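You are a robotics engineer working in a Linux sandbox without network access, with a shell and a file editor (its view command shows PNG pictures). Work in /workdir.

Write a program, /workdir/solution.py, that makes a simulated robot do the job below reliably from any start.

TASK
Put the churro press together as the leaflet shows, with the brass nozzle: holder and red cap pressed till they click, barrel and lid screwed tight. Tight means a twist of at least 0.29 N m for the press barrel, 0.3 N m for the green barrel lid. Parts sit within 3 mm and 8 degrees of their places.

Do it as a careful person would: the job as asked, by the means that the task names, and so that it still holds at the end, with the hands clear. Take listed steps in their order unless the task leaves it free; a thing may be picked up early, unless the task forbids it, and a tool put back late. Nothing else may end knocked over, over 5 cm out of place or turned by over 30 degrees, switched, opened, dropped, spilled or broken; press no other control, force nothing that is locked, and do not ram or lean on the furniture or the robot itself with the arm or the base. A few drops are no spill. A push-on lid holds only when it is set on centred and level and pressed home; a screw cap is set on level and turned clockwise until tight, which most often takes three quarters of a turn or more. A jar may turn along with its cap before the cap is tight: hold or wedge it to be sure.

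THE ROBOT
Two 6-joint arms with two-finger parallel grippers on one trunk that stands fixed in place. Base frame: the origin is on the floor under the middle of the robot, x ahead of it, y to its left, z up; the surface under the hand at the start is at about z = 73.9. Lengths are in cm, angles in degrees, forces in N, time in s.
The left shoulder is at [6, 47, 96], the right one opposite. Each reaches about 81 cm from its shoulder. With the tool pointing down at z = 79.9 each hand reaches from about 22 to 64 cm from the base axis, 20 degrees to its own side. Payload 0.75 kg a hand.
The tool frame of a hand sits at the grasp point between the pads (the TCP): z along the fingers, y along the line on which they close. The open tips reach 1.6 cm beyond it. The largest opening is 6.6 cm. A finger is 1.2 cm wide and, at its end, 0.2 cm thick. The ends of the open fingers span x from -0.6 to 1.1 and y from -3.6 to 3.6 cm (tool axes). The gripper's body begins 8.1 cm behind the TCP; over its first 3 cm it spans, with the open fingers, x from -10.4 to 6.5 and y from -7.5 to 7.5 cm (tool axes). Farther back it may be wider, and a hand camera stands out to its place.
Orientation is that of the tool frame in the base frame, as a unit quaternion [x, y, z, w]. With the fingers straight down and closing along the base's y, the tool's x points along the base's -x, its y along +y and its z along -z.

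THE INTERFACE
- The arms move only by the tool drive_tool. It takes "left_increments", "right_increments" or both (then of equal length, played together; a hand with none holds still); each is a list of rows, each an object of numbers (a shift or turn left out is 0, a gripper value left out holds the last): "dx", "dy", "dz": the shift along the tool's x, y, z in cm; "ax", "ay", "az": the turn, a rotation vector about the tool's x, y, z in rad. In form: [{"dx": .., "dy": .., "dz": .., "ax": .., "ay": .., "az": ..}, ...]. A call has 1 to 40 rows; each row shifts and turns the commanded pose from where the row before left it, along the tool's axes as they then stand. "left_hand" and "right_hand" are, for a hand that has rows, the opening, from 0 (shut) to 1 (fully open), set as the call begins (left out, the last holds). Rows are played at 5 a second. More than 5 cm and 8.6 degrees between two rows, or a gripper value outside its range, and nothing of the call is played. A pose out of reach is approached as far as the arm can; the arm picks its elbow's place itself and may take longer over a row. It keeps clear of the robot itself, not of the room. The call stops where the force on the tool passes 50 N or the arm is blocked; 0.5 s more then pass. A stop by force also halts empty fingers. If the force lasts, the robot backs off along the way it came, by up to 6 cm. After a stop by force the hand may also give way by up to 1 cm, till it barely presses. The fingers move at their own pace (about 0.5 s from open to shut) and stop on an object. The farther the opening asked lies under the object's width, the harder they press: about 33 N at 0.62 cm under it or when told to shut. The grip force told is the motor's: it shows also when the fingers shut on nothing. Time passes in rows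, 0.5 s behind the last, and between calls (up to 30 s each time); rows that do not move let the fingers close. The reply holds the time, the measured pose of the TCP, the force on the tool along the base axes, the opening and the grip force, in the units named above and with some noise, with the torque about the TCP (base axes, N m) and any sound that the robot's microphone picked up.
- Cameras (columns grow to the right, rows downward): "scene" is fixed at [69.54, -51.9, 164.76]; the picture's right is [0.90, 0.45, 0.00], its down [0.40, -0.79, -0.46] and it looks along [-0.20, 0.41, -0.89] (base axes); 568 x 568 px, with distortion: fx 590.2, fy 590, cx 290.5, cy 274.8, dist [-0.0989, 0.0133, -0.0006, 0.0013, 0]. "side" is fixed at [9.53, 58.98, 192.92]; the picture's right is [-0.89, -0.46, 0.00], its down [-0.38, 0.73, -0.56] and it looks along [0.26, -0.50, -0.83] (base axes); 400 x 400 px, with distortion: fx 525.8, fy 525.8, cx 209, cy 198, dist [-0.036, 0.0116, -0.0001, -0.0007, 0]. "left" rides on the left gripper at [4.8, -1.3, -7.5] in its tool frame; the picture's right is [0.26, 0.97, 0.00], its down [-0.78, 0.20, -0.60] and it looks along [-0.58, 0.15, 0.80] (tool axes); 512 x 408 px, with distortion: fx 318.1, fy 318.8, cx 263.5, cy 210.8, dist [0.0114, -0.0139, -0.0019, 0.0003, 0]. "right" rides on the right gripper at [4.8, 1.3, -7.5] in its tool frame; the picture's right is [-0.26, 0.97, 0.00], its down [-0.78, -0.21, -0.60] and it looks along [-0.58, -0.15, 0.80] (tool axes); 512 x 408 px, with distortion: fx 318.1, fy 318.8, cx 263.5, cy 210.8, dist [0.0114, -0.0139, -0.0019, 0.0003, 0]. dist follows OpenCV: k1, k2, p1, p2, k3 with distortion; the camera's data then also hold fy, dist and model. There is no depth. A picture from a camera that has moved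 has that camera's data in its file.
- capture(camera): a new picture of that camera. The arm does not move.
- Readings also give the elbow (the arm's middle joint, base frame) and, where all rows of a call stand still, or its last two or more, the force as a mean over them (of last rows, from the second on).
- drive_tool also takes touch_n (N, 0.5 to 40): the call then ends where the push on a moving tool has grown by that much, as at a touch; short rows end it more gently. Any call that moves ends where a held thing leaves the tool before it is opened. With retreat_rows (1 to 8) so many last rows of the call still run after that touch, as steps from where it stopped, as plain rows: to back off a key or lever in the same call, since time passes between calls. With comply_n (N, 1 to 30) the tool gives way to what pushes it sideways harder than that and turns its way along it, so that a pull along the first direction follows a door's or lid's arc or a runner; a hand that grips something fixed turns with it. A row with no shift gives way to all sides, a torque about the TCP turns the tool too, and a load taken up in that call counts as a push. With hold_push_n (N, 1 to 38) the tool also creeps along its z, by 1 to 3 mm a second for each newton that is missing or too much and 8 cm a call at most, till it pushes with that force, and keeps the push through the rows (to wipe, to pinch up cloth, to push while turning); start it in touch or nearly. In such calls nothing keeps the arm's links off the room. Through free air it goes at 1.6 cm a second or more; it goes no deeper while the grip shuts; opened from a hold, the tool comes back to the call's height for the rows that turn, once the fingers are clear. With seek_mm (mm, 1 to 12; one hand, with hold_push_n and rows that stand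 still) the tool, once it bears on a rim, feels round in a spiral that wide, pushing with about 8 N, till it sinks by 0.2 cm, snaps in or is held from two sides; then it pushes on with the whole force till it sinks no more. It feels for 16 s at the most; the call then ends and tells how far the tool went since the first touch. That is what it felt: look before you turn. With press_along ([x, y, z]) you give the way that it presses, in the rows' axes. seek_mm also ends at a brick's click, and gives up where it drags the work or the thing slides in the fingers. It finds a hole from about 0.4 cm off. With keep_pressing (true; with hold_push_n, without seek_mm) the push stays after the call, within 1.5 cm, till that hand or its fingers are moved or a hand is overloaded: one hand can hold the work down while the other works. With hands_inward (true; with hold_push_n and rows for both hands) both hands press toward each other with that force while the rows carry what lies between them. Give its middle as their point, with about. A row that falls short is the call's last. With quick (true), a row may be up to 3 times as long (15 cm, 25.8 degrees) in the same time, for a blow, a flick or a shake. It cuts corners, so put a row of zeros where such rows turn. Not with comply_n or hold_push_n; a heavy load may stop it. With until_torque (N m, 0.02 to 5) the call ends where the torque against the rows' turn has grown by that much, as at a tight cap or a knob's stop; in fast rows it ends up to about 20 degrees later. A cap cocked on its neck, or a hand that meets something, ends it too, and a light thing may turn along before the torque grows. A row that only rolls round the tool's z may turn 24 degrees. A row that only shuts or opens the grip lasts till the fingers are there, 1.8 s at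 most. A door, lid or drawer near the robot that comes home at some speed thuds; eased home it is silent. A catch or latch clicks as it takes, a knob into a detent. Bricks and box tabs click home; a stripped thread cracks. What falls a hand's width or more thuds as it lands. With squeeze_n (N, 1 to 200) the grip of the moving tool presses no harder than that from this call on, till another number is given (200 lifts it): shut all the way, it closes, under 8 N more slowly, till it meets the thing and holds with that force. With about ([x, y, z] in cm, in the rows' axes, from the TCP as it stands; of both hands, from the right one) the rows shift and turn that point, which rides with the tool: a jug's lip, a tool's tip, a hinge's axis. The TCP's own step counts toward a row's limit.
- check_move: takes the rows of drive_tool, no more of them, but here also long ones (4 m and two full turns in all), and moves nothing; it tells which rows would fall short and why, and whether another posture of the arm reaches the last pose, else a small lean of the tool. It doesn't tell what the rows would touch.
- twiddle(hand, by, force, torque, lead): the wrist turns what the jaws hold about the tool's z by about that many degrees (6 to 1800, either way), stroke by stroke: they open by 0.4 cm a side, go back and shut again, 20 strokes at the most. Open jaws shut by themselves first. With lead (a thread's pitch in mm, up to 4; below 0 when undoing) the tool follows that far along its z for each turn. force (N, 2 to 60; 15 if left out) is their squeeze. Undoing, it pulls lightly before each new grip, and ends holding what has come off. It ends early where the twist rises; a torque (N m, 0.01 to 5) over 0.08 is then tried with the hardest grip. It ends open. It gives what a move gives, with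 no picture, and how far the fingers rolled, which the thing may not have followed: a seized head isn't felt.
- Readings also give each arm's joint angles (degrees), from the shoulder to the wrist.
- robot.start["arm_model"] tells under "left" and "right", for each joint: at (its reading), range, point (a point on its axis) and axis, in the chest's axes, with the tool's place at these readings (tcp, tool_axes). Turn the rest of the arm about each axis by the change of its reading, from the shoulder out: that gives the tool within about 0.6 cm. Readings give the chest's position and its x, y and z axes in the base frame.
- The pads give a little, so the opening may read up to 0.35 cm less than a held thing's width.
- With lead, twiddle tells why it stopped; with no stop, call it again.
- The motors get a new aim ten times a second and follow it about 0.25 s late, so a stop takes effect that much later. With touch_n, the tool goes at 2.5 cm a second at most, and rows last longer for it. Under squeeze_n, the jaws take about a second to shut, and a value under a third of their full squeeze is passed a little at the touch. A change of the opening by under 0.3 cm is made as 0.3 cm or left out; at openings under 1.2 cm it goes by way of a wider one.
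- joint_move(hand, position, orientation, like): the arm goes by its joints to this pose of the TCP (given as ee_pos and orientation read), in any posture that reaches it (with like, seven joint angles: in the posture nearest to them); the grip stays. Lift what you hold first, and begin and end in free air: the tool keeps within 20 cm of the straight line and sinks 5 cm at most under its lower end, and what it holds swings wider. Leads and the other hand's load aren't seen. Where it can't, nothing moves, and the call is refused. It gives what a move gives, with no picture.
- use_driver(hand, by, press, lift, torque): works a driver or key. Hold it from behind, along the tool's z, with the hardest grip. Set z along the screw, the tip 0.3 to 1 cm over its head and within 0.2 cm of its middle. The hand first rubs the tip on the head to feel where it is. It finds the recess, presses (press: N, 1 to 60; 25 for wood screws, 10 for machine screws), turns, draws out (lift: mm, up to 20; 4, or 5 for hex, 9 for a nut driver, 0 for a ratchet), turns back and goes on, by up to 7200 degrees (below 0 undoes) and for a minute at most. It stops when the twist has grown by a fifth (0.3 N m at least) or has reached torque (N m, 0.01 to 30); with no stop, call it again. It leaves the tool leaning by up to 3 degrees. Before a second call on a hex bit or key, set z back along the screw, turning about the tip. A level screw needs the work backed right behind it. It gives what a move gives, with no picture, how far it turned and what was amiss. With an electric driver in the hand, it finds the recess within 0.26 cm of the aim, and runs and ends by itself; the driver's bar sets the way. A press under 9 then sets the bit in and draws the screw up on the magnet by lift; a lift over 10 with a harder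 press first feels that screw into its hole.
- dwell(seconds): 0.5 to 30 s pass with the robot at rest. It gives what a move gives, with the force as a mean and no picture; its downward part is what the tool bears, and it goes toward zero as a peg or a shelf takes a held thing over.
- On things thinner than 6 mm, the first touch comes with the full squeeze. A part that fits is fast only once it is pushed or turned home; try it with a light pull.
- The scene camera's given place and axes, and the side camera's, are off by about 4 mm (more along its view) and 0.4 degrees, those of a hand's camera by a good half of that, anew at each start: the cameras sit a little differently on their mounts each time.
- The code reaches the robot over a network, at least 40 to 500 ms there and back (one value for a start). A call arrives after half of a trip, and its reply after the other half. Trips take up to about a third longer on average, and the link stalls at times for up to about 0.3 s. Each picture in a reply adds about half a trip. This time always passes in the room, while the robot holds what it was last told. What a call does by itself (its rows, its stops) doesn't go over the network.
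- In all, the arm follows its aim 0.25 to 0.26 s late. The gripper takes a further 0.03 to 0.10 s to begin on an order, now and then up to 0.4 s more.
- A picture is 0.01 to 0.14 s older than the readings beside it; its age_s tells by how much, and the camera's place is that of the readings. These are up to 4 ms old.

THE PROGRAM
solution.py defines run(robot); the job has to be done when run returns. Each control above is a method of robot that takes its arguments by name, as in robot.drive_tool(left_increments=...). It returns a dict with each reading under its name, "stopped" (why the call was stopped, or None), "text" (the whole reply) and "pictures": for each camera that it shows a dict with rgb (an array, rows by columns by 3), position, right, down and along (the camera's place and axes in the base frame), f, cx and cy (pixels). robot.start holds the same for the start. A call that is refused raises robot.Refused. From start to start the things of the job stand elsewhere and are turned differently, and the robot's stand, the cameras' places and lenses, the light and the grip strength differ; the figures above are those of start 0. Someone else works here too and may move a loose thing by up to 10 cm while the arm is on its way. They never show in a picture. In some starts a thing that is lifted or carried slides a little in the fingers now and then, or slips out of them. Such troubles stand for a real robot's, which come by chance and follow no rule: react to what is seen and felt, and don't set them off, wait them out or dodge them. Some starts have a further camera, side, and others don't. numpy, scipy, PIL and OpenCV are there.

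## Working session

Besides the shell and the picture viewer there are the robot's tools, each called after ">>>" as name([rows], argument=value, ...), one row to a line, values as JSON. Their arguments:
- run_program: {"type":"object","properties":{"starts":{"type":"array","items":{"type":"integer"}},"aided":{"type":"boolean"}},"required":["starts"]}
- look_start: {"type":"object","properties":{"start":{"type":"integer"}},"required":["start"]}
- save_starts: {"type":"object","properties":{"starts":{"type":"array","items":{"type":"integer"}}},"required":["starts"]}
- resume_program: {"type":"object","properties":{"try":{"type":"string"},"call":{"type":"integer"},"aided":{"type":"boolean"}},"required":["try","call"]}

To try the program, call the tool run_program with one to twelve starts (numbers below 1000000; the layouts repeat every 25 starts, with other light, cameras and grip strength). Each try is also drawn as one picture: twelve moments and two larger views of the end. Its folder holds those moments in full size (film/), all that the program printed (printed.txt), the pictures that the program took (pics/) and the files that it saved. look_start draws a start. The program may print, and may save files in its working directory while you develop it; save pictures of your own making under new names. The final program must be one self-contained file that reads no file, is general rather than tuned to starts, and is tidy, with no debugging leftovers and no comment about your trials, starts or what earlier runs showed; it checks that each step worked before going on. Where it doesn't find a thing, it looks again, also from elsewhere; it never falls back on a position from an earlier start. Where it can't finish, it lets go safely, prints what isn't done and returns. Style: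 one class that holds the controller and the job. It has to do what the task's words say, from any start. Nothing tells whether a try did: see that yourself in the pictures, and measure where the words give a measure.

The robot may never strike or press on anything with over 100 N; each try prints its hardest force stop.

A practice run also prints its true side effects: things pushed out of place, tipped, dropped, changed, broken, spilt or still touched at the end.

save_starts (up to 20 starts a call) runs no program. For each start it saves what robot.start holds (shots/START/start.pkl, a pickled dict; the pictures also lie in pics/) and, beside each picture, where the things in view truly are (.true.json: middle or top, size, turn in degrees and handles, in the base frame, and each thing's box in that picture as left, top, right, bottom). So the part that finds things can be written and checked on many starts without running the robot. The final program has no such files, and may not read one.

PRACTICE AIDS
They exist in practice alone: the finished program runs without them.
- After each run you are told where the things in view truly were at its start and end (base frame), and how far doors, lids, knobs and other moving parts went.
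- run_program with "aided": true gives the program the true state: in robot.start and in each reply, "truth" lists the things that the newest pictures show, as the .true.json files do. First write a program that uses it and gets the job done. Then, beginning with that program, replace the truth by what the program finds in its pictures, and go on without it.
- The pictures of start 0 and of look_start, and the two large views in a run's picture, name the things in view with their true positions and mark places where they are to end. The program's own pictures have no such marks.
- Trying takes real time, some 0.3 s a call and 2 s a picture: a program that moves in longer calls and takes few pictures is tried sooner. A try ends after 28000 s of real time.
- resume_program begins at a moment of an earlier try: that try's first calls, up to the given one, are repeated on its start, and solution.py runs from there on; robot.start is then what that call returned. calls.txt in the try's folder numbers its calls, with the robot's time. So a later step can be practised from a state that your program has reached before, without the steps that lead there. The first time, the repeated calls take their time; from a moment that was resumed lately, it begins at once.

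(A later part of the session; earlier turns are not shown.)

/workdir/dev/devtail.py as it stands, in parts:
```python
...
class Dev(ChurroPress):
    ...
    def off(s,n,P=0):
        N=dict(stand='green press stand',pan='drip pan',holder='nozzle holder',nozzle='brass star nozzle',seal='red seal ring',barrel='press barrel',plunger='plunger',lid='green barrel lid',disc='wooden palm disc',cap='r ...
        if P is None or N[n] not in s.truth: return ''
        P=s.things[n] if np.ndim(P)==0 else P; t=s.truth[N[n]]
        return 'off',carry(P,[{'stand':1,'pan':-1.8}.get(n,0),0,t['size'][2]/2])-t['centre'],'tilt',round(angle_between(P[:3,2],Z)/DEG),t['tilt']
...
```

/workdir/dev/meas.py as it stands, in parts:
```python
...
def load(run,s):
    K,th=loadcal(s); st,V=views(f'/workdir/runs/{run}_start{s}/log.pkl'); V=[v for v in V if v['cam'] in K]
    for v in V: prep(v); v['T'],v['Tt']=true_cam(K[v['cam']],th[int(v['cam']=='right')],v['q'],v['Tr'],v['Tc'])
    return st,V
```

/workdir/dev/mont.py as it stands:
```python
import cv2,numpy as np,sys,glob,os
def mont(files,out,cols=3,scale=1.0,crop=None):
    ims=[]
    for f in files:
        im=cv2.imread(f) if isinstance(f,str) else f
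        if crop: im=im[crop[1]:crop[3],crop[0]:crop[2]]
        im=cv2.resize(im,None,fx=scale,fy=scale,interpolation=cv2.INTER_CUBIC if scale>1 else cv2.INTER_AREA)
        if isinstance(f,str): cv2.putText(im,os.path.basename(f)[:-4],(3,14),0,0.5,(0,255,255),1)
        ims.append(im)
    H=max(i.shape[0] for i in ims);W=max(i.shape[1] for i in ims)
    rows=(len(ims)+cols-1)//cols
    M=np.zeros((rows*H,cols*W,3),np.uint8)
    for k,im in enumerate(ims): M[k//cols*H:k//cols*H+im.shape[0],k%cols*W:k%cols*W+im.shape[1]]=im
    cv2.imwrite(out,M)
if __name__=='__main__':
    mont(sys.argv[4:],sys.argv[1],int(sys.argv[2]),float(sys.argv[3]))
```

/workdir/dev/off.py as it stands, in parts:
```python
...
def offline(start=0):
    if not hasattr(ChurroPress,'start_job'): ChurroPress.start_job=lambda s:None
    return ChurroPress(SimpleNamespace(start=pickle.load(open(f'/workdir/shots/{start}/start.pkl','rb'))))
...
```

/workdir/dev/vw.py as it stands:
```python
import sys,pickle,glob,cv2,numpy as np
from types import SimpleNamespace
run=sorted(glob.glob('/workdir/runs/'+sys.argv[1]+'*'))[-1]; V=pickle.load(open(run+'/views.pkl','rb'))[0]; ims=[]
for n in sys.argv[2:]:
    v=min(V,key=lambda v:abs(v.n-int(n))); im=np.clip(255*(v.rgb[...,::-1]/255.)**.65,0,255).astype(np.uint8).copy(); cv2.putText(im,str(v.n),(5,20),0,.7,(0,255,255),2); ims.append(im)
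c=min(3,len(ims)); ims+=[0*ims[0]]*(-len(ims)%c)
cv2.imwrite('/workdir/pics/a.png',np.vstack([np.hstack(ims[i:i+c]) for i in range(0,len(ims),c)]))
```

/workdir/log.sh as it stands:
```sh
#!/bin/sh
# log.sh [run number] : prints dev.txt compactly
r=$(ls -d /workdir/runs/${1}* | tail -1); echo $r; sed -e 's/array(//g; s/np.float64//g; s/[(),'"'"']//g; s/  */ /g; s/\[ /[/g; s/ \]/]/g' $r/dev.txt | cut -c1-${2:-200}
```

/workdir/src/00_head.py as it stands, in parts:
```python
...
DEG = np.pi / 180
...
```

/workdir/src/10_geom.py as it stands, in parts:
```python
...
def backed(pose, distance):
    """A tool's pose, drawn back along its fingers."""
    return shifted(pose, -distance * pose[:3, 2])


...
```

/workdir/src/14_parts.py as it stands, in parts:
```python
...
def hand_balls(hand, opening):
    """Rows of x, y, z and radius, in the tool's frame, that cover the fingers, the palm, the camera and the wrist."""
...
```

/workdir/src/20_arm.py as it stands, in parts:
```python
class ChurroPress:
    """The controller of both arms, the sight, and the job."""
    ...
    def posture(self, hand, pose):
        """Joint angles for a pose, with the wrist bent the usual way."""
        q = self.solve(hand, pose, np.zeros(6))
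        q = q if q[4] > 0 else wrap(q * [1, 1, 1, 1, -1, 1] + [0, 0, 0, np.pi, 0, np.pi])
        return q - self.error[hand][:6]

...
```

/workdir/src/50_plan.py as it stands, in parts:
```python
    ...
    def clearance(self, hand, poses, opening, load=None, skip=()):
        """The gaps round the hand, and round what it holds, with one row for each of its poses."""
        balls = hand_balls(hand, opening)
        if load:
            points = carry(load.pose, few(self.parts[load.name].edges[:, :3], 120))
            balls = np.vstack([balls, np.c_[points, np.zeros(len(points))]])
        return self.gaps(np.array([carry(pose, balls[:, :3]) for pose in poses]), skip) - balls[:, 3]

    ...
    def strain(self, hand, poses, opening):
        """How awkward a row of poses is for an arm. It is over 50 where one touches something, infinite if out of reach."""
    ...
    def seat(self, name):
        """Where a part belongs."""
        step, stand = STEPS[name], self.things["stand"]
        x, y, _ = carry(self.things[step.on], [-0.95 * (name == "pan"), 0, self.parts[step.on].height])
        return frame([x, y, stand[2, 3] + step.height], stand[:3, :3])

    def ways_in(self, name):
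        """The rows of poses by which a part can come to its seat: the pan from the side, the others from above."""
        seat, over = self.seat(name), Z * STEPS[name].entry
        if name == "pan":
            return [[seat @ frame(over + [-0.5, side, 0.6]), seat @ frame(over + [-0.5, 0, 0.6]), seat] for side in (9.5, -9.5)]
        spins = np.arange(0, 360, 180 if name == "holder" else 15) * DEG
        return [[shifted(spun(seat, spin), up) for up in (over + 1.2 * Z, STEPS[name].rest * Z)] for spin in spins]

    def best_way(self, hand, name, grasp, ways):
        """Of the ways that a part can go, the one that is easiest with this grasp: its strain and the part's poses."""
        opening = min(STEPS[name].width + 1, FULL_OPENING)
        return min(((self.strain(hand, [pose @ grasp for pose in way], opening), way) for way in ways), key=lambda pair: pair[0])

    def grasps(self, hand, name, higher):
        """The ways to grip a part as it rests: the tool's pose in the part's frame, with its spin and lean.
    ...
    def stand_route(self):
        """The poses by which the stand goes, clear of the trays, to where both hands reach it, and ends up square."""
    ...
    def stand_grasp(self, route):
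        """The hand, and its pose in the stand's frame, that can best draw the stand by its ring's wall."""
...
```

>>> run_program(starts=[0,1,2,4], aided=true)

```text
start 0: the program ran to its end; ended at 134 s after 48 calls; force stops 0; side effects: none; picture: runs/031_start0/film.png
truly, at the start (base frame, cm): green press stand middle [51.1, -4.9, 78.3], turned -89.0 degrees; drip pan middle [51.0, 27.7, 75.9], turned -87.0 degrees; brass star nozzle middle [55.9, 10.4, 76.9], turned -100.0 degrees; red seal ring middle [42.8, 22.1, 75.0], turned -87.0 degrees; plunger middle [61.0, -28.7, 81.4], turned -77.0 degrees; wooden palm disc middle [57.3, -38.7, 75.3], turned -110.0 degrees; nozzle holder middle [47.0, -19.6, 76.2], turned -86.0 degrees; press barrel middle [57.9, -18.9, 80.3], turned -86.0 degrees; green barrel lid middle [47.6, -28.6, 75.6], turned -86.0 degrees; red end cap middle [39.5, -36.3, 74.7], turned -8.0 degrees; plain steel nozzle middle [47.1, 14.1, 77.1], turned -87.0 degrees; nozzle tray middle [49.7, 20.8, 76.2], turned -87.0 degrees; plunger tray middle [53.1, -28.7, 74.5], turned -86.0 degrees; red napkin middle [62.8, -56.5, 76.4], its own corners [[54.2, -50.7, 74.0], [55.4, -61.0, 74.0], [63.2, -66.1, 71.8], [73.3, -48.4, 74.0]], 29% lying open
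truly, at the end (base frame, cm): green press stand middle [51.1, -4.9, 78.3], turned -89.0 degrees; drip pan middle [51.0, 27.7, 75.9], turned -87.0 degrees; brass star nozzle middle [55.9, 10.4, 76.9], turned -100.0 degrees; red seal ring middle [42.8, 22.1, 75.0], turned -87.0 degrees; plunger middle [61.0, -28.7, 81.4], turned -77.0 degrees; wooden palm disc middle [57.3, -38.7, 75.3], turned -110.0 degrees; nozzle holder middle [47.0, -19.6, 76.2], turned -86.0 degrees; press barrel middle [57.9, -18.9, 80.3], turned -86.0 degrees; green barrel lid middle [47.6, -28.6, 75.6], turned -86.0 degrees; red end cap middle [39.5, -36.3, 74.7], turned -8.0 degrees; plain steel nozzle middle [47.1, 14.1, 77.1], turned -87.0 degrees; churro press leaflet middle [77.1, -9.9, 87.2], turned -90.0 degrees; plunger tray middle [53.1, -28.7, 74.5], turned -86.0 degrees; nozzle tray middle [49.7, 20.8, 76.2], turned -87.0 degrees; small teal t-shirt middle [57.9, 47.0, 77.7], its own corners (two of the hem, then the upper outer ends) [[51.3, 46.5, 74.5], [56.0, 47.1, 74.5], [61.7, 38.3, 75.2], [52.8, 51.8, 74.4]], the middle of its top edge [67.1, 45.3, 74.5], 18% lying open; white washing tub middle [57.8, 46.3, 76.4], turned -87.0 degrees
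Not done: pan, holder, nozzle, seal, barrel, plunger, lid, disc, cap; something is in the fingers' way.

start 1: the program ran to its end; ended at 1401 s after 915 calls; force stops 0; side effects: none; picture: runs/031_start1/film.png
truly, at the start (base frame, cm): green press stand middle [49.7, 19.0, 78.1], turned -78.0 degrees; drip pan middle [49.1, 49.1, 75.8], turned -85.0 degrees; brass star nozzle middle [54.1, 31.9, 76.8], turned 97.0 degrees; red seal ring middle [41.1, 43.3, 74.8], turned -85.0 degrees; plunger middle [59.6, -7.8, 81.2], turned -127.0 degrees; wooden palm disc middle [56.2, -17.0, 75.2], turned -36.0 degrees; nozzle holder middle [43.6, 3.1, 76.1], turned 6.0 degrees; press barrel middle [56.1, 2.7, 80.1], turned -86.0 degrees; green barrel lid middle [48.0, -7.3, 75.4], turned -25.0 degrees; red end cap middle [44.2, -14.5, 75.2], turned -109.0 degrees; plain steel nozzle middle [45.5, 35.4, 76.9], turned -85.0 degrees; nozzle tray middle [48.0, 42.1, 76.1], turned -85.0 degrees; plunger tray middle [51.4, -7.2, 74.4], turned -86.0 degrees; churro press leaflet middle [75.9, 24.7, 87.0], turned -89.0 degrees
truly, at the end (base frame, cm): green press stand middle [29.6, -2.7, 78.1], turned -129.0 degrees; drip pan middle [26.6, -0.4, 76.8], turned -129.0 degrees; brass star nozzle middle [28.9, -2.0, 82.5], turned 25.0 degrees; red seal ring middle [28.9, -2.0, 84.4], turned -98.0 degrees; plunger middle [28.9, -2.1, 91.7], turned -113.0 degrees; wooden palm disc middle [28.9, -2.0, 96.8], turned -39.0 degrees; nozzle holder middle [28.9, -2.1, 82.3], turned -131.0 degrees; press barrel middle [28.9, -2.1, 88.5], turned 99.0 degrees; green barrel lid middle [28.9, -2.1, 94.1], turned -47.0 degrees; red end cap middle [28.9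, -2.1, 98.5], turned -78.0 degrees; plain steel nozzle middle [45.5, 35.4, 76.9], turned -85.0 degrees; nozzle tray middle [48.0, 42.1, 76.1], turned -85.0 degrees

start 2: the program ran to its end; ended at 705 s after 303 calls; force stops 0; side effects: none; picture: runs/031_start2/film.png
truly, at the start (base frame, cm): green press stand middle [41.2, 2.3, 77.6], turned -82.0 degrees; drip pan middle [53.5, 35.3, 75.3], turned -88.0 degrees; brass star nozzle middle [60.3, 18.0, 76.3], turned 53.0 degrees; red seal ring middle [45.2, 29.9, 74.3], turned -88.0 degrees; plunger middle [61.3, -18.6, 80.7], turned 125.0 degrees; wooden palm disc middle [59.8, -29.6, 74.7], turned -88.0 degrees; nozzle holder middle [48.1, -11.7, 75.6], turned -88.0 degrees; press barrel middle [59.1, -11.3, 79.6], turned -88.0 degrees; green barrel lid middle [47.2, -23.7, 74.9], turned -110.0 degrees; red end cap middle [42.0, -33.7, 74.1], turned -155.0 degrees; plunger tray middle [53.9, -21.0, 73.9], turned -88.0 degrees; plain steel nozzle middle [49.3, 21.8, 76.4], turned -88.0 degrees; nozzle tray middle [52.0, 28.4, 75.6], turned -88.0 degrees
truly, at the end (base frame, cm): green press stand middle [30.6, -2.9, 77.6], turned -93.0 degrees; drip pan middle [26.8, -2.8, 76.3], turned -93.0 degrees; brass star nozzle middle [29.6, -2.9, 82.1], turned 21.0 degrees; red seal ring middle [45.1, 29.9, 74.3], turned -88.0 degrees; plunger middle [61.3, -18.6, 80.7], turned 125.0 degrees; wooden palm disc middle [59.8, -29.6, 74.7], turned -88.0 degrees; nozzle holder middle [29.6, -2.8, 81.9], turned -94.0 degrees; press barrel middle [59.1, -11.3, 79.6], turned -88.0 degrees; green barrel lid middle [47.2, -23.7, 74.9], turned -110.0 degrees; red end cap middle [42.0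, -33.7, 74.1], turned -155.0 degrees; plain steel nozzle middle [49.3, 21.8, 76.4], turned -88.0 degrees; nozzle tray middle [52.0, 28.5, 75.6], turned -88.0 degrees; small teal t-shirt middle [60.6, 54.5, 77.0], its own corners (two of the hem, then the upper outer ends) [[54.1, 54.1, 73.8], [58.7, 54.6, 73.8], [64.3, 45.8, 74.5], [55.7, 59.4, 73.8]], the middle of its top edge [69.8, 52.7, 73.8], 18% lying open; white washing tub middle [60.5, 53.8, 75.8], turned -88.0 degrees; plunger tray middle [53.9, -21.0, 73.9], turned -88.0 degrees
Trying again, since no hand can take the seal.
Trying again, since no hand can take the seal.
Trying again, since no hand can take the seal.
Trying again, since no hand can take the seal.
Trying again, since no hand can take the seal.
Not done: seal, barrel, plunger, lid, disc, cap; no hand can take the seal.

start 4: the program ran to its end; ended at 748 s after 387 calls; force stops 0; side effects: none; picture: runs/031_start4/film.png
truly, at the start (base frame, cm): green press stand middle [47.6, 0.3, 77.7], turned -95.0 degrees; drip pan middle [53.9, 31.6, 75.4], turned -94.0 degrees; brass star nozzle middle [52.5, 24.0, 76.3], turned 173.0 degrees; red seal ring middle [45.1, 27.1, 74.4], turned -94.0 degrees; plunger middle [56.1, -25.9, 80.8], turned 32.0 degrees; wooden palm disc middle [47.9, -31.5, 74.8], turned 179.0 degrees; nozzle holder middle [43.1, -12.6, 75.7], turned -131.0 degrees; press barrel middle [54.4, -15.4, 79.7], turned -94.0 degrees; green barrel lid middle [44.8, -23.0, 75.0], turned -35.0 degrees; red end cap middle [42.0, -34.7, 74.8], turned 75.0 degrees; plain steel nozzle middle [48.3, 18.7, 76.5], turned -94.0 degrees; nozzle tray middle [51.8, 24.9, 75.7], turned -94.0 degrees; plunger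 tray middle [48.2, -24.4, 74.0], turned -94.0 degrees
truly, at the end (base frame, cm): green press stand middle [29.7, -2.5, 77.7], turned -90.0 degrees; drip pan middle [25.9, -2.5, 76.4], turned -90.0 degrees; brass star nozzle middle [52.5, 24.0, 76.3], turned 173.0 degrees; red seal ring middle [45.1, 27.1, 74.4], turned -94.0 degrees; plunger middle [56.1, -25.9, 80.8], turned 32.0 degrees; wooden palm disc middle [47.9, -31.6, 74.8], turned 179.0 degrees; nozzle holder middle [28.7, -2.5, 82.0], turned -90.0 degrees; press barrel middle [54.4, -15.4, 79.7], turned -94.0 degrees; green barrel lid middle [44.8, -23.0, 75.0], turned -35.0 degrees; red end cap middle [42.0, -34.8, 74.8], turned 75.0 degrees; nozzle tray middle [51.8, 24.9, 75.7], turned -94.0 degrees; plain steel nozzle middle [48.3, 18.7, 76.5], turned -94.0 degrees; small teal t-shirt middle [63.2, 49.9, 77.2], its own corners (two of the hem, then the upper outer ends) [[56.6, 50.3, 73.9], [61.3, 50.2, 73.9], [65.9, 40.8, 74.6], [58.8, 55.3, 73.9]], the middle of its top edge [72.1, 47.0, 73.9], 18% lying open; white washing tub middle [63.0, 49.2, 75.9], turned -94.0 degrees; plunger tray middle [48.2, -24.5, 74.0], turned -94.0 degrees; red napkin middle [55.0, -53.4, 75.9], its own corners [[47.1, -46.5, 73.5], [47.1, -57.0, 73.5], [54.2, -63.0, 71.2], [66.5, -46.7, 73.5]], 29% lying open
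truly, parts that move: front door latch bolt slides from 0 (shut) to 13 (open) mm: -0 at the start, -0 to -0 on the way, -0 at the end
Trying again, since the nozzle isn't where it was.
Trying again, since the nozzle isn't where it was.
Trying again, since the nozzle isn't where it was.
Not done: nozzle, seal, barrel, plunger, lid, disc, cap; the nozzle isn't to be found.
```

```bash
cd /workdir; grep -E "SETBACK|>>|Error" runs/031*/dev.txt | cut -c1-220
```

```text
runs/031_start1/dev.txt:[191 340s]    >> drive_tool {} ['heard: snap']
runs/031_start1/dev.txt:[905 1379s]    >> drive_tool {} ['heard: snap']
runs/031_start2/dev.txt:[184 336s]    >> drive_tool {} ['heard: snap']
runs/031_start2/dev.txt:[233 416s] SETBACK no hand can take the seal
runs/031_start2/dev.txt:[247 473s] SETBACK no hand can take the seal
runs/031_start2/dev.txt:[261 531s] SETBACK no hand can take the seal
runs/031_start2/dev.txt:[275 589s] SETBACK no hand can take the seal
runs/031_start2/dev.txt:[289 647s] SETBACK no hand can take the seal
runs/031_start2/dev.txt:[303 705s] SETBACK no hand can take the seal
runs/031_start4/dev.txt:[213 369s]    >> drive_tool {} ['heard: snap']
runs/031_start4/dev.txt:[225 394s] SETBACK the nozzle isn't where it was
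runs/031_start4/dev.txt:[299 560s] SETBACK the nozzle isn't where it was
runs/031_start4/dev.txt:[315 591s] SETBACK the nozzle isn't where it was
```

```bash
cd /workdir && ./log.sh 031_start1 190 | grep -vE "CHECKP|find |sight (left|right)"
```

```text
/workdir/runs/031_start1
[44 119s] sight stand 0.61 0.34 0.62 [-0.06 0.08 0.1] [0. 0. 1.]
[51 129s] width 1.36
[84 163s] sight stand 0.6 0.31 0.64 [-0.35 -0.02 0.14] [0. 0. 1.]
[91 179s] sight stand 0.6 0.51 0.78 [0.14 -0.13 -0.08] [-0. -0.01 1.]
[98 198s] sight stand 0.59 0.56 0.82 [-0.09 0.05 -0.07] [-0. 0. 1.]
[100 204s] sight pan 0.77 0.53 0.72 [0.02 -0.07 0.17] [-0. -0.01 1.]
[100 204s] TAKE pan left 0.0 3.8 0.91 off [0.87 -0.18 0.06] tilt 0 0
[109 216s] width 2.11 32.9 [0.21 -0.01 -0.02]
[111 218s] load pan 0.61 [-0.07 -0.09 -0.03] [0.17 -1.09 -0.] off [0.86 -0.17 -0.] tilt 2 1
[111 218s] load pan 0.6 [-0.08 -0.03 -0.03] [0.15 -1.13 -0.54] off [0.86 -0.12 -0.01] tilt 2 1
[114 228s] load pan 0.55 [0.01 -0.02 0.01] [0.4 0.11 -0.05] off [0.7 -0.22 0.12] tilt 1 0
[114 228s] load pan 0.55 [-0.03 -0.02 0.04] [0.39 -0.07 -0.04] off [0.73 -0.22 0.08] tilt 1 0
[137 267s] inspect pan 0.66 0.61 [0.01 -0.08 0.13] [-0.39 0.44] true [-1. -0.03 1.65] 0.0 0
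[139 272s] sight holder 0.66 0.43 0.61 [0.05 -0.04 -0.03] [-0. 0. 1.]
[139 272s] TAKE holder left 10.0 6.6 0.91 off [0.64 -0.2 -0.09] tilt 0 0
[150 287s] width 4.75 32.9 [0.1 0.12 -0.08]
[152 288s] load holder 0.66 [0.08 0.05 0.09] [0.21 0.88 0.23] off [0.73 -0.16 -0.03] tilt 1 0
[152 288s] load holder 0.67 [0.07 0.05 0.12] [0.19 1.04 0.33] off [0.75 -0.17 -0.06] tilt 1 0
[154 296s] load holder 0.64 [-0.02 -0.05 0.02] [0.41 -0.34 0.04] off [0.61 -0.2 -0.06] tilt 0 1
[154 296s] load holder 0.64 [-0.02 -0.05 0.03] [0.45 -0.06 0.06] off [0.61 -0.21 -0.07] tilt 0 1
[165 306s] lower 0.04 believed [0.01 -0.09 7.81] [0.12 0.25] [0.4 -2.1 1.4] true [0. 0.02 7.75] -3.0 1
[176 322s] inspect holder 0.65 0.59 [0.07 -0. 0.72] [-0.31 -0.34] true [-0. -0.08 7.65] -2.0 1
[191 340s] >> drive_tool {} [heard: snap]
[191 340s] push 28 [0.04 -0.04 0.03] [-2.8 5. 21.1] [-0.05 -0.14 0.1]
[200 356s] inspect holder 0.68 0.62 [0.06 -0.01 -0.13] [-1.14 -0.38] true [-0. -0.08 6.85] -1.0 0
[202 362s] sight nozzle 0.65 0.41 0.63 [0.03 -0.05 0.02] [0. 0.01 1.]
[202 362s] TAKE nozzle left 0.0 5.4 0.71 off [0.84 -0.36 -0.14] tilt 1 6
[204 365s] sight nozzle 0.65 0.52 0.74 [0.1 -0.29 0.07] [-0.03 0.09 1.]
[211 375s] width 3.49 32.7 [-0. -0.01 0.]
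[213 378s] load nozzle 0.31 [-0.12 0.09 -0.01] [-0.02 2.05 0.] off [1.03 -0.57 -0.06] tilt 4 6
[213 378s] load nozzle 0.54 [0.65 -0.07 -0.19] [0.38 10.98 0.03] off [0.88 -0.16 0.04] tilt 6 6
[215 384s] load nozzle 0.5 [0.11 -0.09 0.01] [0.83 0.94 -0.] off [0.72 -0.05 0.09] tilt 2 2
[215 384s] load nozzle 0.51 [0.01 -0.08 0.1] [0.84 0.21 -0.] off [0.68 -0.12 0.01] tilt 1 2
[228 397s] lower 0.06 believed [0.03 0.1 6.48] [-0.24 0.19] [0. 1.9 5.5] true [-0.1 0.02 6.5] 157.0 2
[239 413s] inspect nozzle 0.6 0.62 [0.1 0.07 0.06] [-1.53 -0.05] true [0. 0.02 6.4] 157.0 0
[241 422s] sight seal 0.82 0.6 0.24 [0.1 -0.02 0.01] [-0. -0. 1.]
[241 422s] TAKE seal left 10.0 2.25 1.85 off [0.84 -0.14 -0.05] tilt 0 0
[254 439s] width 0.43 33.0 [-0.07 0.01 -0.17]
[256 441s] load seal 0.76 [0.08 0. -0.02] [0.64 -1.56 -0.] off [0.83 -0.1 -0.08] tilt 2 1
[256 441s] load seal 0.77 [0.08 0.01 -0.04] [0.52 -1.65 -0.] off [0.83 -0.1 -0.05] tilt 2 1
[258 449s] load seal 0.7 [-0.06 0.05 0.03] [-0.21 -0.84 -0.] off [0.59 -0.1 0.11] tilt 2 3
[258 449s] load seal 0.74 [-0.07 0.03 0.1] [-0.05 -1.27 0.] off [0.6 -0.12 0.04] tilt 3 3
[268 457s] lower -0.11 believed [0.01 0.08 10.59] [-0. 0.05] [-0.3 0.4 3.2] true [0. 0.12 10.6] 44.0 1
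[279 480s] inspect seal 0.68 0.28 [-0.04 -0.21 -0.1] [-0.81 -1.1] true [-0.1 0.02 10.2] 32.0 0
[281 486s] sight barrel 0.68 0.35 0.61 [0.1 -0.06 -0.1] [0. -0. 1.]
[281 486s] TAKE barrel left 30.0 6.6 1.4 off [0.83 -0.27 0.] tilt 0 0
[289 496s] width 4.84 32.9 [0.01 0.08 0.05]
[291 498s] load barrel 0.7 [0.08 0.01 -0.08] [0.34 0.09 -0.] off [0.73 -0.2 0.06] tilt 2 2
[291 498s] load barrel 0.73 [0.12 -0. -0.11] [0.41 0.18 0.] off [0.7 -0.17 0.07] tilt 2 2
[293 504s] load barrel 0.69 [-0.04 -0.02 -0.01] [0.11 -0.01 0.] off [0.68 -0.17 0.05] tilt 0 1
[293 504s] load barrel 0.69 [-0.04 -0.02 -0.01] [0.07 -0.03 0.] off [0.68 -0.17 0.05] tilt 0 1
[304 514s] lower 0.12 believed [0.05 -0.2 9.8] [0.06 0.3] [0.8 -1.8 2.8] true [0. 0.02 9.6] -7.0 0
[315 533s] inspect barrel 0.65 0.43 [0.04 -0.17 0.6] [-0.21 0.32] true [0. 0.02 9.6] -7.0 0
[361 594s] stroke 0.08 30 [0.07 0.07 0.04 0.02 0.06 0.06 0.06 0.08 0.08 0.08 0.05 0.06] [0.06 0.1 0.18] true [0. 0.02 9.5] 53.0 0 -89.0
[397 643s] stroke 0.09 28 [0.08 0.11 0.06 0.09 0.02 0.08 0.06 -0.01 0.05 0.08 0.1 0.03] [0.09 0.05 0.29] true [0. 0.02 9.3] 117.0 0 -89.0
[440 698s] stroke 0.11 28 [-0.01 0.02 0.04 0.08 0.04 0.06 0.06 0.07 0.08 0.11 0.05 0.06] [0.08 -0.06 0.06] true [0.1 -0.1 9.2] 182.0 1 -90.0
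[478 750s] stroke 0.09 28 [0.03 0.14 0.05 0.06 0.07 0.08 0.06 0.06 0.04 0.05 0.08 0.04] [0.1 -0.01 0.15] true [0. -0.1 9.] 247.0 0 -90.0
[496 777s] stroke 0.09 3 [0. 0.04 -0.18] [-0.07 0.21 -0.12] true [0.1 0. 9.] 242.0 1 -90.0
[518 805s] stroke 0.11 12 [0. 0.23 0.33 0.39 0.32 0.38 0.51 0.6 0.59 0.64 0.65 0.57] [-0.09 -0.06 -0.06] true [0.08 0.02 9.] 235.0 0 -101.0
[538 832s] stroke 0.09 9 [0. 0.24 0.58 0.61 0.63 0.58 0.6 0.62 0.72] [-0.04 0.03 -0.02] true [-0.03 0.05 9.] 235.0 0 -116.0
[548 854s] inspect barrel 0.65 0.42 [0.13 0.06 -0.08] [-0.13 0.2] true [-0.03 0.05 9.] 235.0 0
[551 863s] sight plunger 0.73 0.33 0.56 [0.19 0.02 -0.13] [-0. -0. 1.]
[551 863s] TAKE plunger right 30.0 3.0 1.35 off [0.72 -0.18 0.04] tilt 0 0
[562 879s] width 1.08 33.0 [-0.08 0.01 -0.07]
[564 880s] load plunger 0.8 [0.17 0.06 0.] [-0.47 0.04 -0.] off [0.74 -0.21 -0.07] tilt 1 1
[564 880s] load plunger 0.83 [0.16 0.05 0.09] [-0.55 0.24 -0.] off [0.81 -0.18 -0.14] tilt 1 1
[566 887s] load plunger 0.77 [-0.02 0. -0.06] [-0.19 0.97 -0.] off [0.68 0.04 -0.03] tilt 0 1
[566 887s] load plunger 0.8 [-0.02 0.01 -0.06] [-0.29 1.29 -0.] off [0.7 0.07 -0.02] tilt 1 1
[584 908s] lower -0.17 believed [0.19 0.22 11.05] [-0.02 -0.04] [0.2 0.6 3.3] true [-0.12 0.01 11.1] 16.0 0
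[595 926s] inspect plunger 0.51 0.45 [0.02 -0.02 -0.03] [-0.26 -0.31] true [-0.03 0.05 11.1] 16.0 0
[597 936s] sight lid 0.55 0.38 0.7 [0.11 0.02 -0.07] [-0. -0. 1.]
[597 936s] TAKE lid right 10.0 6.6 1.54 off [0.68 -0.2 0.05] tilt 0 0
[606 949s] width 5.68 33.5 [-0.07 0.24 0.07]
[608 951s] load lid 0.49 [0. 0. -0.01] [0.14 -1.21 -0.] off [0.63 -0.22 0.04] tilt 1 0
[608 951s] load lid 0.49 [0.01 0. -0.03] [0.1 -1.24 -0.] off [0.62 -0.23 0.05] tilt 1 0
[610 957s] load lid 0.48 [0.01 0.02 -0.01] [0.29 0.05 -0.] off [0.52 -0.12 0.07] tilt 1 1
[610 957s] load lid 0.48 [0.01 0.02 0.01] [0.18 -0.55 -0.01] off [0.52 -0.12 0.06] tilt 1 1
[617 966s] lower -0.05 believed [0.16 0.11 19.85] [0.1 0.31] [-0.3 1.1 4.9] true [0.02 -0.04 19.9] 101.0 0
[628 986s] inspect lid 0.48 0.45 [0.02 -0.05 0.71] [0.03 -1.08] true [0.06 0.1 19.9] 101.0 0
[628 986s] sight plunger 0.53 0.31 0.54 [0.06 -0.01 0.01] [-0. -0. 1.]
[674 1045s] stroke 0.13 27 [0.05 0.05 0.07 0.06 0.02 0.01 0.03 0.04 0.08 0. 0.01 0.02] [0.02 -0.14 0.12] true [-0.03 0.05 19.7] 170.0 0 -116.0
[710 1094s] stroke 0.11 27 [0.04 0.08 0.03 0.07 0.05 0.06 0.09 0.06 0.05 0.02 0.03 0.01] [0.01 0. 0.18] true [-0.03 0.05 19.6] 237.0 0 -116.0
[745 1143s] stroke 0.11 27 [0.02 0.05 0.09 0.04 0.09 0.02 0.04 0.04 0.02 0.01 0.01 0.07] [0.01 -0.03 0.17] true [0.02 -0.04 19.4] -55.0 0 -116.0
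[788 1195s] stroke 0.12 31 [0.17 0.2 0.24 0.26 0.3 0.26 0.36 0.3 0.32 0.42 0.6 0.4] [-0.04 -0.02 0.13] true [0.02 -0.04 19.3] 82.0 0 -116.0
[807 1219s] stroke 0.14 9 [0. 0.34 0.61 0.63 0.6 0.63 0.68 0.69 0.72] [0. -0.22 0.02] true [0.08 0.03 19.3] 81.0 0 -129.0
[817 1243s] inspect lid 0.47 0.41 [-0.07 0.29 0.08] [-0.32 -0.83] true [0.08 0.03 19.3] 81.0 0
[817 1243s] sight plunger 0.57 0.32 0.56 [-0.08 0.42 -0.05] [-0. -0. 1.]
[819 1250s] sight disc 0.49 0.36 0.8 [0.12 -0. -0.13] [0. 0. 1.]
[819 1250s] TAKE disc right 10.0 6.6 1.39 off [0.63 -0.15 -0.07] tilt 0 0
[821 1252s] sight disc 0.49 0.44 0.89 [-0.02 0.01 0.02] [0. -0. 1.]
[828 1262s] width 5.45 33.1 [-0.04 -0.03 0.02]
[830 1264s] load disc 0.41 [-0.19 -0.06 -0.01] [-0.2 0.69 0.] off [0.75 0.04 -0.03] tilt 1 1
[830 1264s] load disc 0.59 [-0.05 -0.02 -0.11] [0.33 -1.64 -0.01] off [0.61 -0.1 0.04] tilt 1 1
[832 1271s] load disc 0.63 [0.06 0. -0.01] [0.12 0. 0.] off [0.6 -0.09 -0.03] tilt 1 1
[832 1271s] load disc 0.63 [0.07 0. -0.02] [0.19 0.23 0.] off [0.6 -0.1 -0.02] tilt 1 1
[843 1282s] lower -0.16 believed [0.12 0.54 22.24] [-0.17 -0.33] [0.7 0. 5.4] true [0.02 0.1 22.25] 90.0 1
[854 1301s] inspect disc 0.5 0.58 [0.01 0.04 0.03] [0.9 1.2] true [0.02 0.1 22.25] 90.0 1
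[854 1301s] sight plunger 0.6 0.14 0.5 [-0.03 0.05 0.05] [0. -0. 1.]
[856 1311s] sight cap 0.58 0.41 0.72 [0.15 -0. -0.03] [-0. -0. 1.]
[856 1311s] TAKE cap right 0.0 3.95 0.56 off [0.65 -0.21 -0.05] tilt 0 0
[866 1325s] width 2.09 33.6 [0.03 -0.01 -0.02]
[868 1327s] load cap 0.55 [0.05 -0.01 0.] [0.01 -0.14 0.] off [0.65 -0.25 0.03] tilt 1 0
[868 1327s] load cap 0.56 [0.04 -0. -0.01] [0.03 -2.9 -0.] off [0.62 -0.25 0.04] tilt 4 0
[870 1332s] load cap 0.56 [-0.01 0.04 -0.] [0.01 0.13 0.] off [0.58 -0.14 -0.06] tilt 1 1
[870 1332s] load cap 0.58 [0. 0.03 0.16] [0.06 10.57 0.01] off [0.65 -0.03 -0.23] tilt 11 1
[877 1340s] lower -0.03 believed [0.08 0.37 24.17] [0.03 -0.15] [7.1 14. 1.9] true [0.14 -0.05 24.15] 50.0 0
[888 1359s] inspect cap 0.59 0.64 [0.03 0.03 0.27] [-0.36 -0.27] true [0.08 0.03 24.05] 51.0 0
[905 1379s] >> drive_tool {} [heard: snap]
[905 1379s] push 32 [-0.04 0.22 -0.02] [-5.7 -12.4 23.7] [0.13 -0.2 0.07]
[914 1395s] inspect cap 0.58 0.65 [0. 0.01 0.16] [-0.09 -0.24] true [0.08 0.03 23.95] 51.0 0
```

```bash
cd /workdir && ./log.sh 031_start0 150; tail -4 runs/031_start0/moves.txt | cut -c1-150;  ./log.sh 031_start4 150 | grep -E "nozzle|stand"; ./log.sh 031_start2 150 | grep -E "seal|left_tray|inspect" | head; python3 dev/vw.py 031_start4 225 231 239 299 315 310
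```

```text
/workdir/runs/031_start0
[42 93s] find stand [0.69] off [-0.39 -0.03 0.04] tilt 0 0
[42 93s] find left_tray [0.46] off [-0.41 -0.13 0.07] tilt 0 0
[42 93s] find right_tray [0.74] off [-0.39 -0.1 -0.04] tilt 0 0
[42 93s] find pan [0.8] off [-0.22 -0.15 0.05] tilt 0 0
[42 93s] find barrel [0.57 0.21] off [-0.33 -0.06 0.1] tilt 0 0
[42 93s] find lid [0.71] off [-0.42 -0.07 0.11] tilt 0 0
[42 93s] find disc [0.67] off [-0.4 -0.06 0.13] tilt 0 0
[42 93s] find seal [0.51] off [-0.29 -0.07 0.12] tilt 0 0
[42 93s] find cap [0.37] off [-0.5 -0.1 0.07] tilt 0 0
[42 93s] find holder [0.6] off [-0.42 -0.08 0.07] tilt 0 0
[42 93s] find plunger [0.46] off [-0.4 -0.08 0.09] tilt 0 0
[42 93s] find nozzle [0.32] off [-0.33 -0.33 0.11] tilt 0 6
[42 93s] find steel_nozzle [0.42] off [-0.37 -0.06 0.06] tilt 0 0
[42 93s] CHECKPOINT 
[44 127s] sight stand 0.61 0.38 0.68 [-0. 0. 0.05] [0.01 -0. 1.]
40 r [ -6.35460158 -11.28167861  -2.37045367] -> [ 0.22539842  0.05832139 -0.01045367] 1 [-0.38534343 -0.46559805  0.1111824   0.85513346 -0.35467215 
46 r [ 0.21  0.57 -2.7 ] -> [ 0.14 -0.02  0.12] 1 [-0.09 -0.91  1.11  0.58 -0.86  0.11] [0.33 0.51 0.49 0.14 0.2  0.35]
47 r [ 0.14 -0.02  0.12] -> [0.01 0.09 0.13] 1 [-0.09 -0.91  0.84  0.58 -0.86  0.11] [0.33 0.51 0.68 0.14 0.2  0.35]
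48 r [ 0.13  0.19 -1.02] -> [-0.35 -0.22 -0.66] 0 [-0.09 -0.91  0.84  0.58 -0.86  0.11] [0.33 0.51 0.68 0.14 0.2  0.35]
[42 85s] find stand [0.67] off [-0.24 -0.05 -0.06] tilt 0 0
[42 85s] find nozzle [0.08] off [-10.2 19.62 0.15] tilt 0 0
[48 122s] find nozzle [0.09 0.22] off [-13.93 9.99 -0.58] tilt 76 0
[54 138s] sight nozzle 0.24 0.24 0.51 [0.4 0.72 -0.21] [0.94 -0.07 0.33]
[54 138s] find steel_nozzle [0.44] off [-0.21 -0.09 -0.06] tilt 0 0
[56 145s] sight stand 0.61 0.34 0.73 [0.03 0.05 0.07] [0.01 0. 1.]
[87 180s] sight stand 0.6 0.28 0.71 [-0.83 -0.44 0.12] [0.01 0. 1.]
[94 195s] sight stand 0.56 0.51 0.81 [-0.02 -0.04 -0.13] [0.01 -0. 1.]
[101 214s] sight stand 0.59 0.55 0.81 [0.01 -0.04 0.07] [0. 0. 1.]
[222 384s] CHECKPOINT nozzle
[225 394s] sight nozzle 0.11 0.04 0.66 [0.27 0.96 -0.21] [0.94 -0.06 0.35]
[225 394s] SETBACK the nozzle isnt where it was
[233 407s] find nozzle [0.06 0.26] off [-21.55 0.51 -0.47] tilt 78 0
[239 423s] sight nozzle 0.18 0.13 0.74 [0. -0.89 -0.06] [0.98 -0.07 0.19]
[291 518s] find nozzle [0.07 0.24] off [-4.46 17.24 -1.59] tilt 81 0
[297 551s] sight nozzle 0.25 0.17 0.75 [-0.73 0.1 0.2] [-0.15 -0.98 0.14]
[299 560s] sight nozzle 0.21 0.1 0.6 [-0.97 -0.51 0.07] [-0.13 -0.99 0.11]
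[299 560s] SETBACK the nozzle isnt where it was
[307 571s] find nozzle [0.09 0.27] off [-13.23 12.29 -2.13] tilt 76 0
[313 587s] sight nozzle 0.25 0.25 0.55 [0.29 -0.31 -0.16] [0.94 -0.08 0.32]
[315 591s] sight nozzle 0.12 0.01 0.37 [1.07 0.74 -0.03] [0.93 -0.1 0.34]
[315 591s] SETBACK the nozzle isnt where it was
[323 604s] find nozzle [0.07 0.27] off [-14.32 -1.78 -1.49] tilt 71 0
[329 620s] sight nozzle 0.21 0.19 0.58 [-0.18 0.11 -0.13] [0.94 -0.08 0.34]
[381 715s] find nozzle [0.07 0.23] off [-4.44 17.21 -1.69] tilt 81 0
[387 748s] sight nozzle 0.24 0.16 0.76 [-0.78 0.15 0.14] [-0.13 -0.98 0.16]
[42 85s] find left_tray [0.54] off [-0.29 0.47 -0.35] tilt 1 0
[42 85s] find seal [0.56] off [-0.28 0.38 -0.22] tilt 0 0
[92 195s] sight left_tray 0.71 0.2 0.42 [0.15 0.35 -0.07] [-0.01 0. 1.]
[126 253s] inspect pan 0.64 0.61 [0.02 -0.13 0.03] [-0.09 0.06] true [-1. -0.1 1.65] 0.0 0
[166 316s] inspect holder 0.55 0.57 [0.03 -0.02 0.73] [0.25 1.46] true [-0. 0.05 7.65] -1.0 1
[193 354s] inspect holder 0.64 0.63 [0.03 -0.02 0.02] [-0.04 0.66] true [-0. 0.05 6.95] -1.0 0
[196 364s] sight left_tray 0.77 0.25 0.2 [0.38 0.16 0.04] [-0.01 0. 1.]
[233 416s] inspect nozzle 0.6 0.57 [0.09 -0.03 0.19] [-0.57 -0.22] true [0. -0.05 6.5] 114.0 0
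[233 416s] CHECKPOINT seal
[233 416s] SETBACK no hand can take the seal
```

View /workdir/pics/a.png

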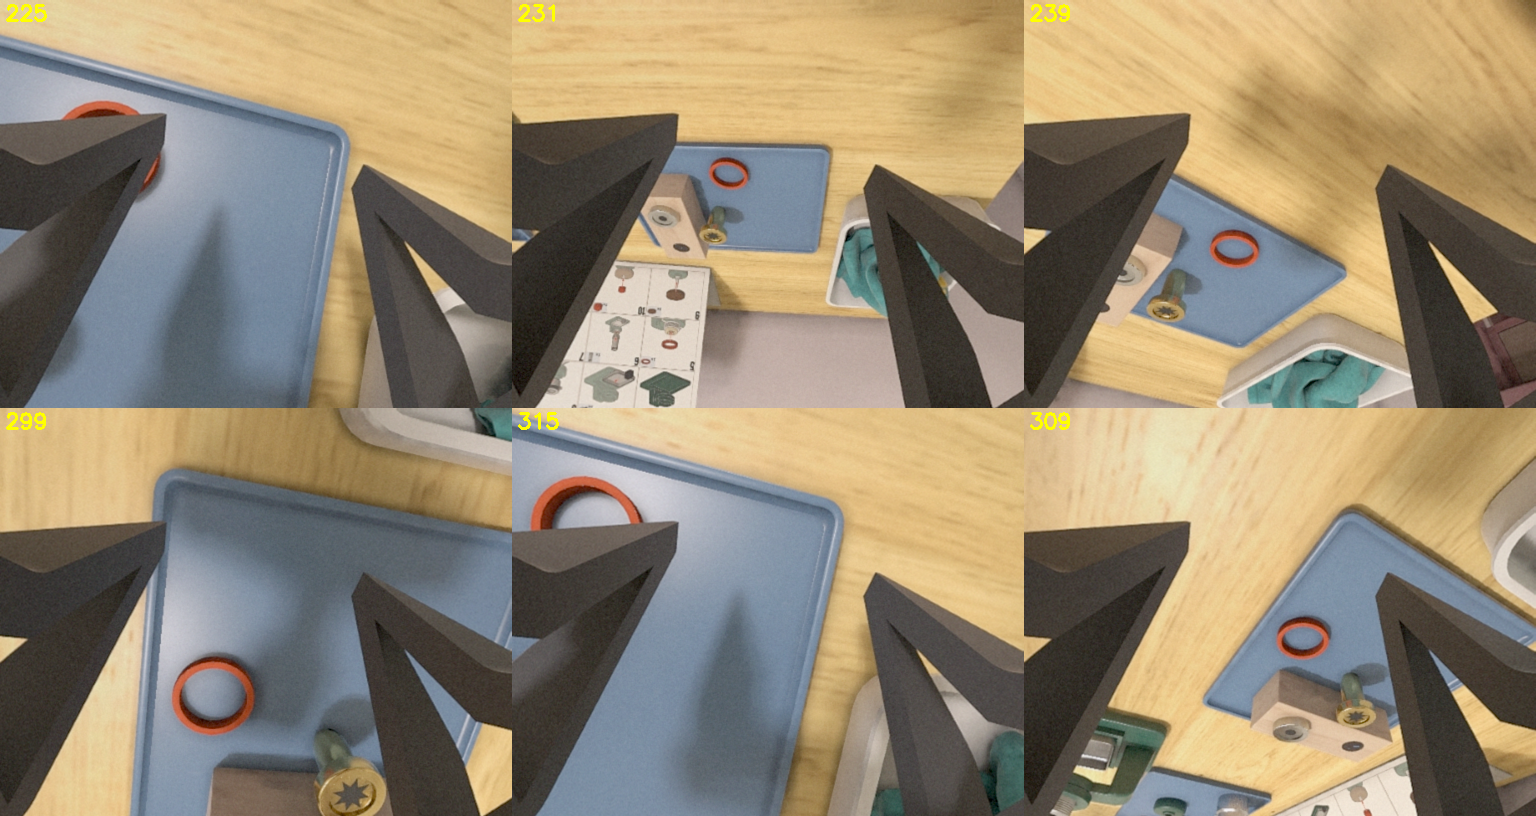

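```bash
cd /workdir && tail -5 runs/031_start0/calls.txt | cut -c1-600; cat >> dev/off.py <<'E'
ChurroPress.p=lambda s,*a:print(*[round(float(x),2) if isinstance(x,(float,np.floating)) else x for x in a]) if getattr(s,'verbose',1) else None
ChurroPress.off=lambda s,*a:''
def loadck(run,call):
    d=offline(); d.__dict__.update(pickle.load(open(glob.glob(f'/workdir/runs/{run}*/ck_{call}.pkl')[0],'rb'))); return d
E
cat > /tmp/t.py <<'E'
exec(open('/workdir/dev/off.py').read())
d=loadck('031_start0',42); r=d.stand_route(); h,g=d.stand_grasp(r); print(h,g)
for b in (6,2.5,1.4,0): 
    P=backed(r[0]@g,b); c=d.clearance(h,[P],2.6)[0]; print(b,d.posture(h,P)/DEG,c.min(),hand_balls(h,2.6)[c.argmin()])
print(d.error[h][:6]/DEG)
d=loadck('031_start2',233); n='seal'; W=d.ways_in(n); print(d.things[n][:3,3],d.things['left_tray'],d.table)
for g,s,l in list(d.grasps('left',n,0))[1::24]:
    t=d.things[n]@g; print(s/DEG,l/DEG,d.strain('left',[t],2.25),d.clearance('left',[t],2.25).min(),d.best_way('left',n,g,W)[0])
print(d.things['nozzle'][:3,3]-d.seat('nozzle')[:3,3])
E
python3 /tmp/t.py
```

```text
44 127.3 s capture
45 129.1 s drive_tool
46 130.9 s drive_tool
47 131.8 s drive_tool
48 133.4 s drive_tool
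right [[-0.7  -0.71  0.12  2.33]
 [-0.7   0.71  0.12 -2.06]
 [-0.17  0.   -0.98  8.44]
 [ 0.    0.    0.    1.  ]]
6 [41.74 49.29 46.2  -1.69 73.03 -5.53] 3.6715571762334553 [1.1 1.3 1.6 0. ]
2.5 [41.79 52.7  46.32 -1.68 69.5  -5.53] 0.6198758482933044 [1.1 1.3 1.6 0. ]
1.4 [41.81 53.91 46.08 -1.68 68.53 -5.53] 0.4599999785423279 [1.18 1.32 1.23 0.  ]
0 [41.83 55.54 45.58 -1.67 67.39 -5.53] 0.3199999928474426 [ 1.52  1.41 -0.34  0.  ]
[-1.11  0.15  0.04  2.6   1.34  0.28]
[44.92 30.28 73.63] [[ 1.   -0.05 -0.01 51.73]
 [ 0.05  1.    0.   28.86]
 [ 0.01 -0.    1.   72.95]
 [ 0.    0.    0.    1.  ]] 73.17999999999957
0.0 10.0 0.3241912827749806 0.5 64.50274651592355
45.0 10.0 0.3827748470448612 0.5 64.50274651592355
90.0 10.0 0.5916127785950449 0.26393797993659973 64.50274651592355
135.0 10.0 1.548807992870812 0.5 64.50274651592355
180.0 10.0 1.260367847342054 0.5 64.50274651592355
225.0 10.0 0.5806705253095896 0.5 64.50274651592355
270.0 10.0 0.3714412110940118 0.5 64.50274651592355
315.0 10.0 0.28851518261737924 0.5 64.50274651592355
[ 0.04 -0.04  0.19]
```

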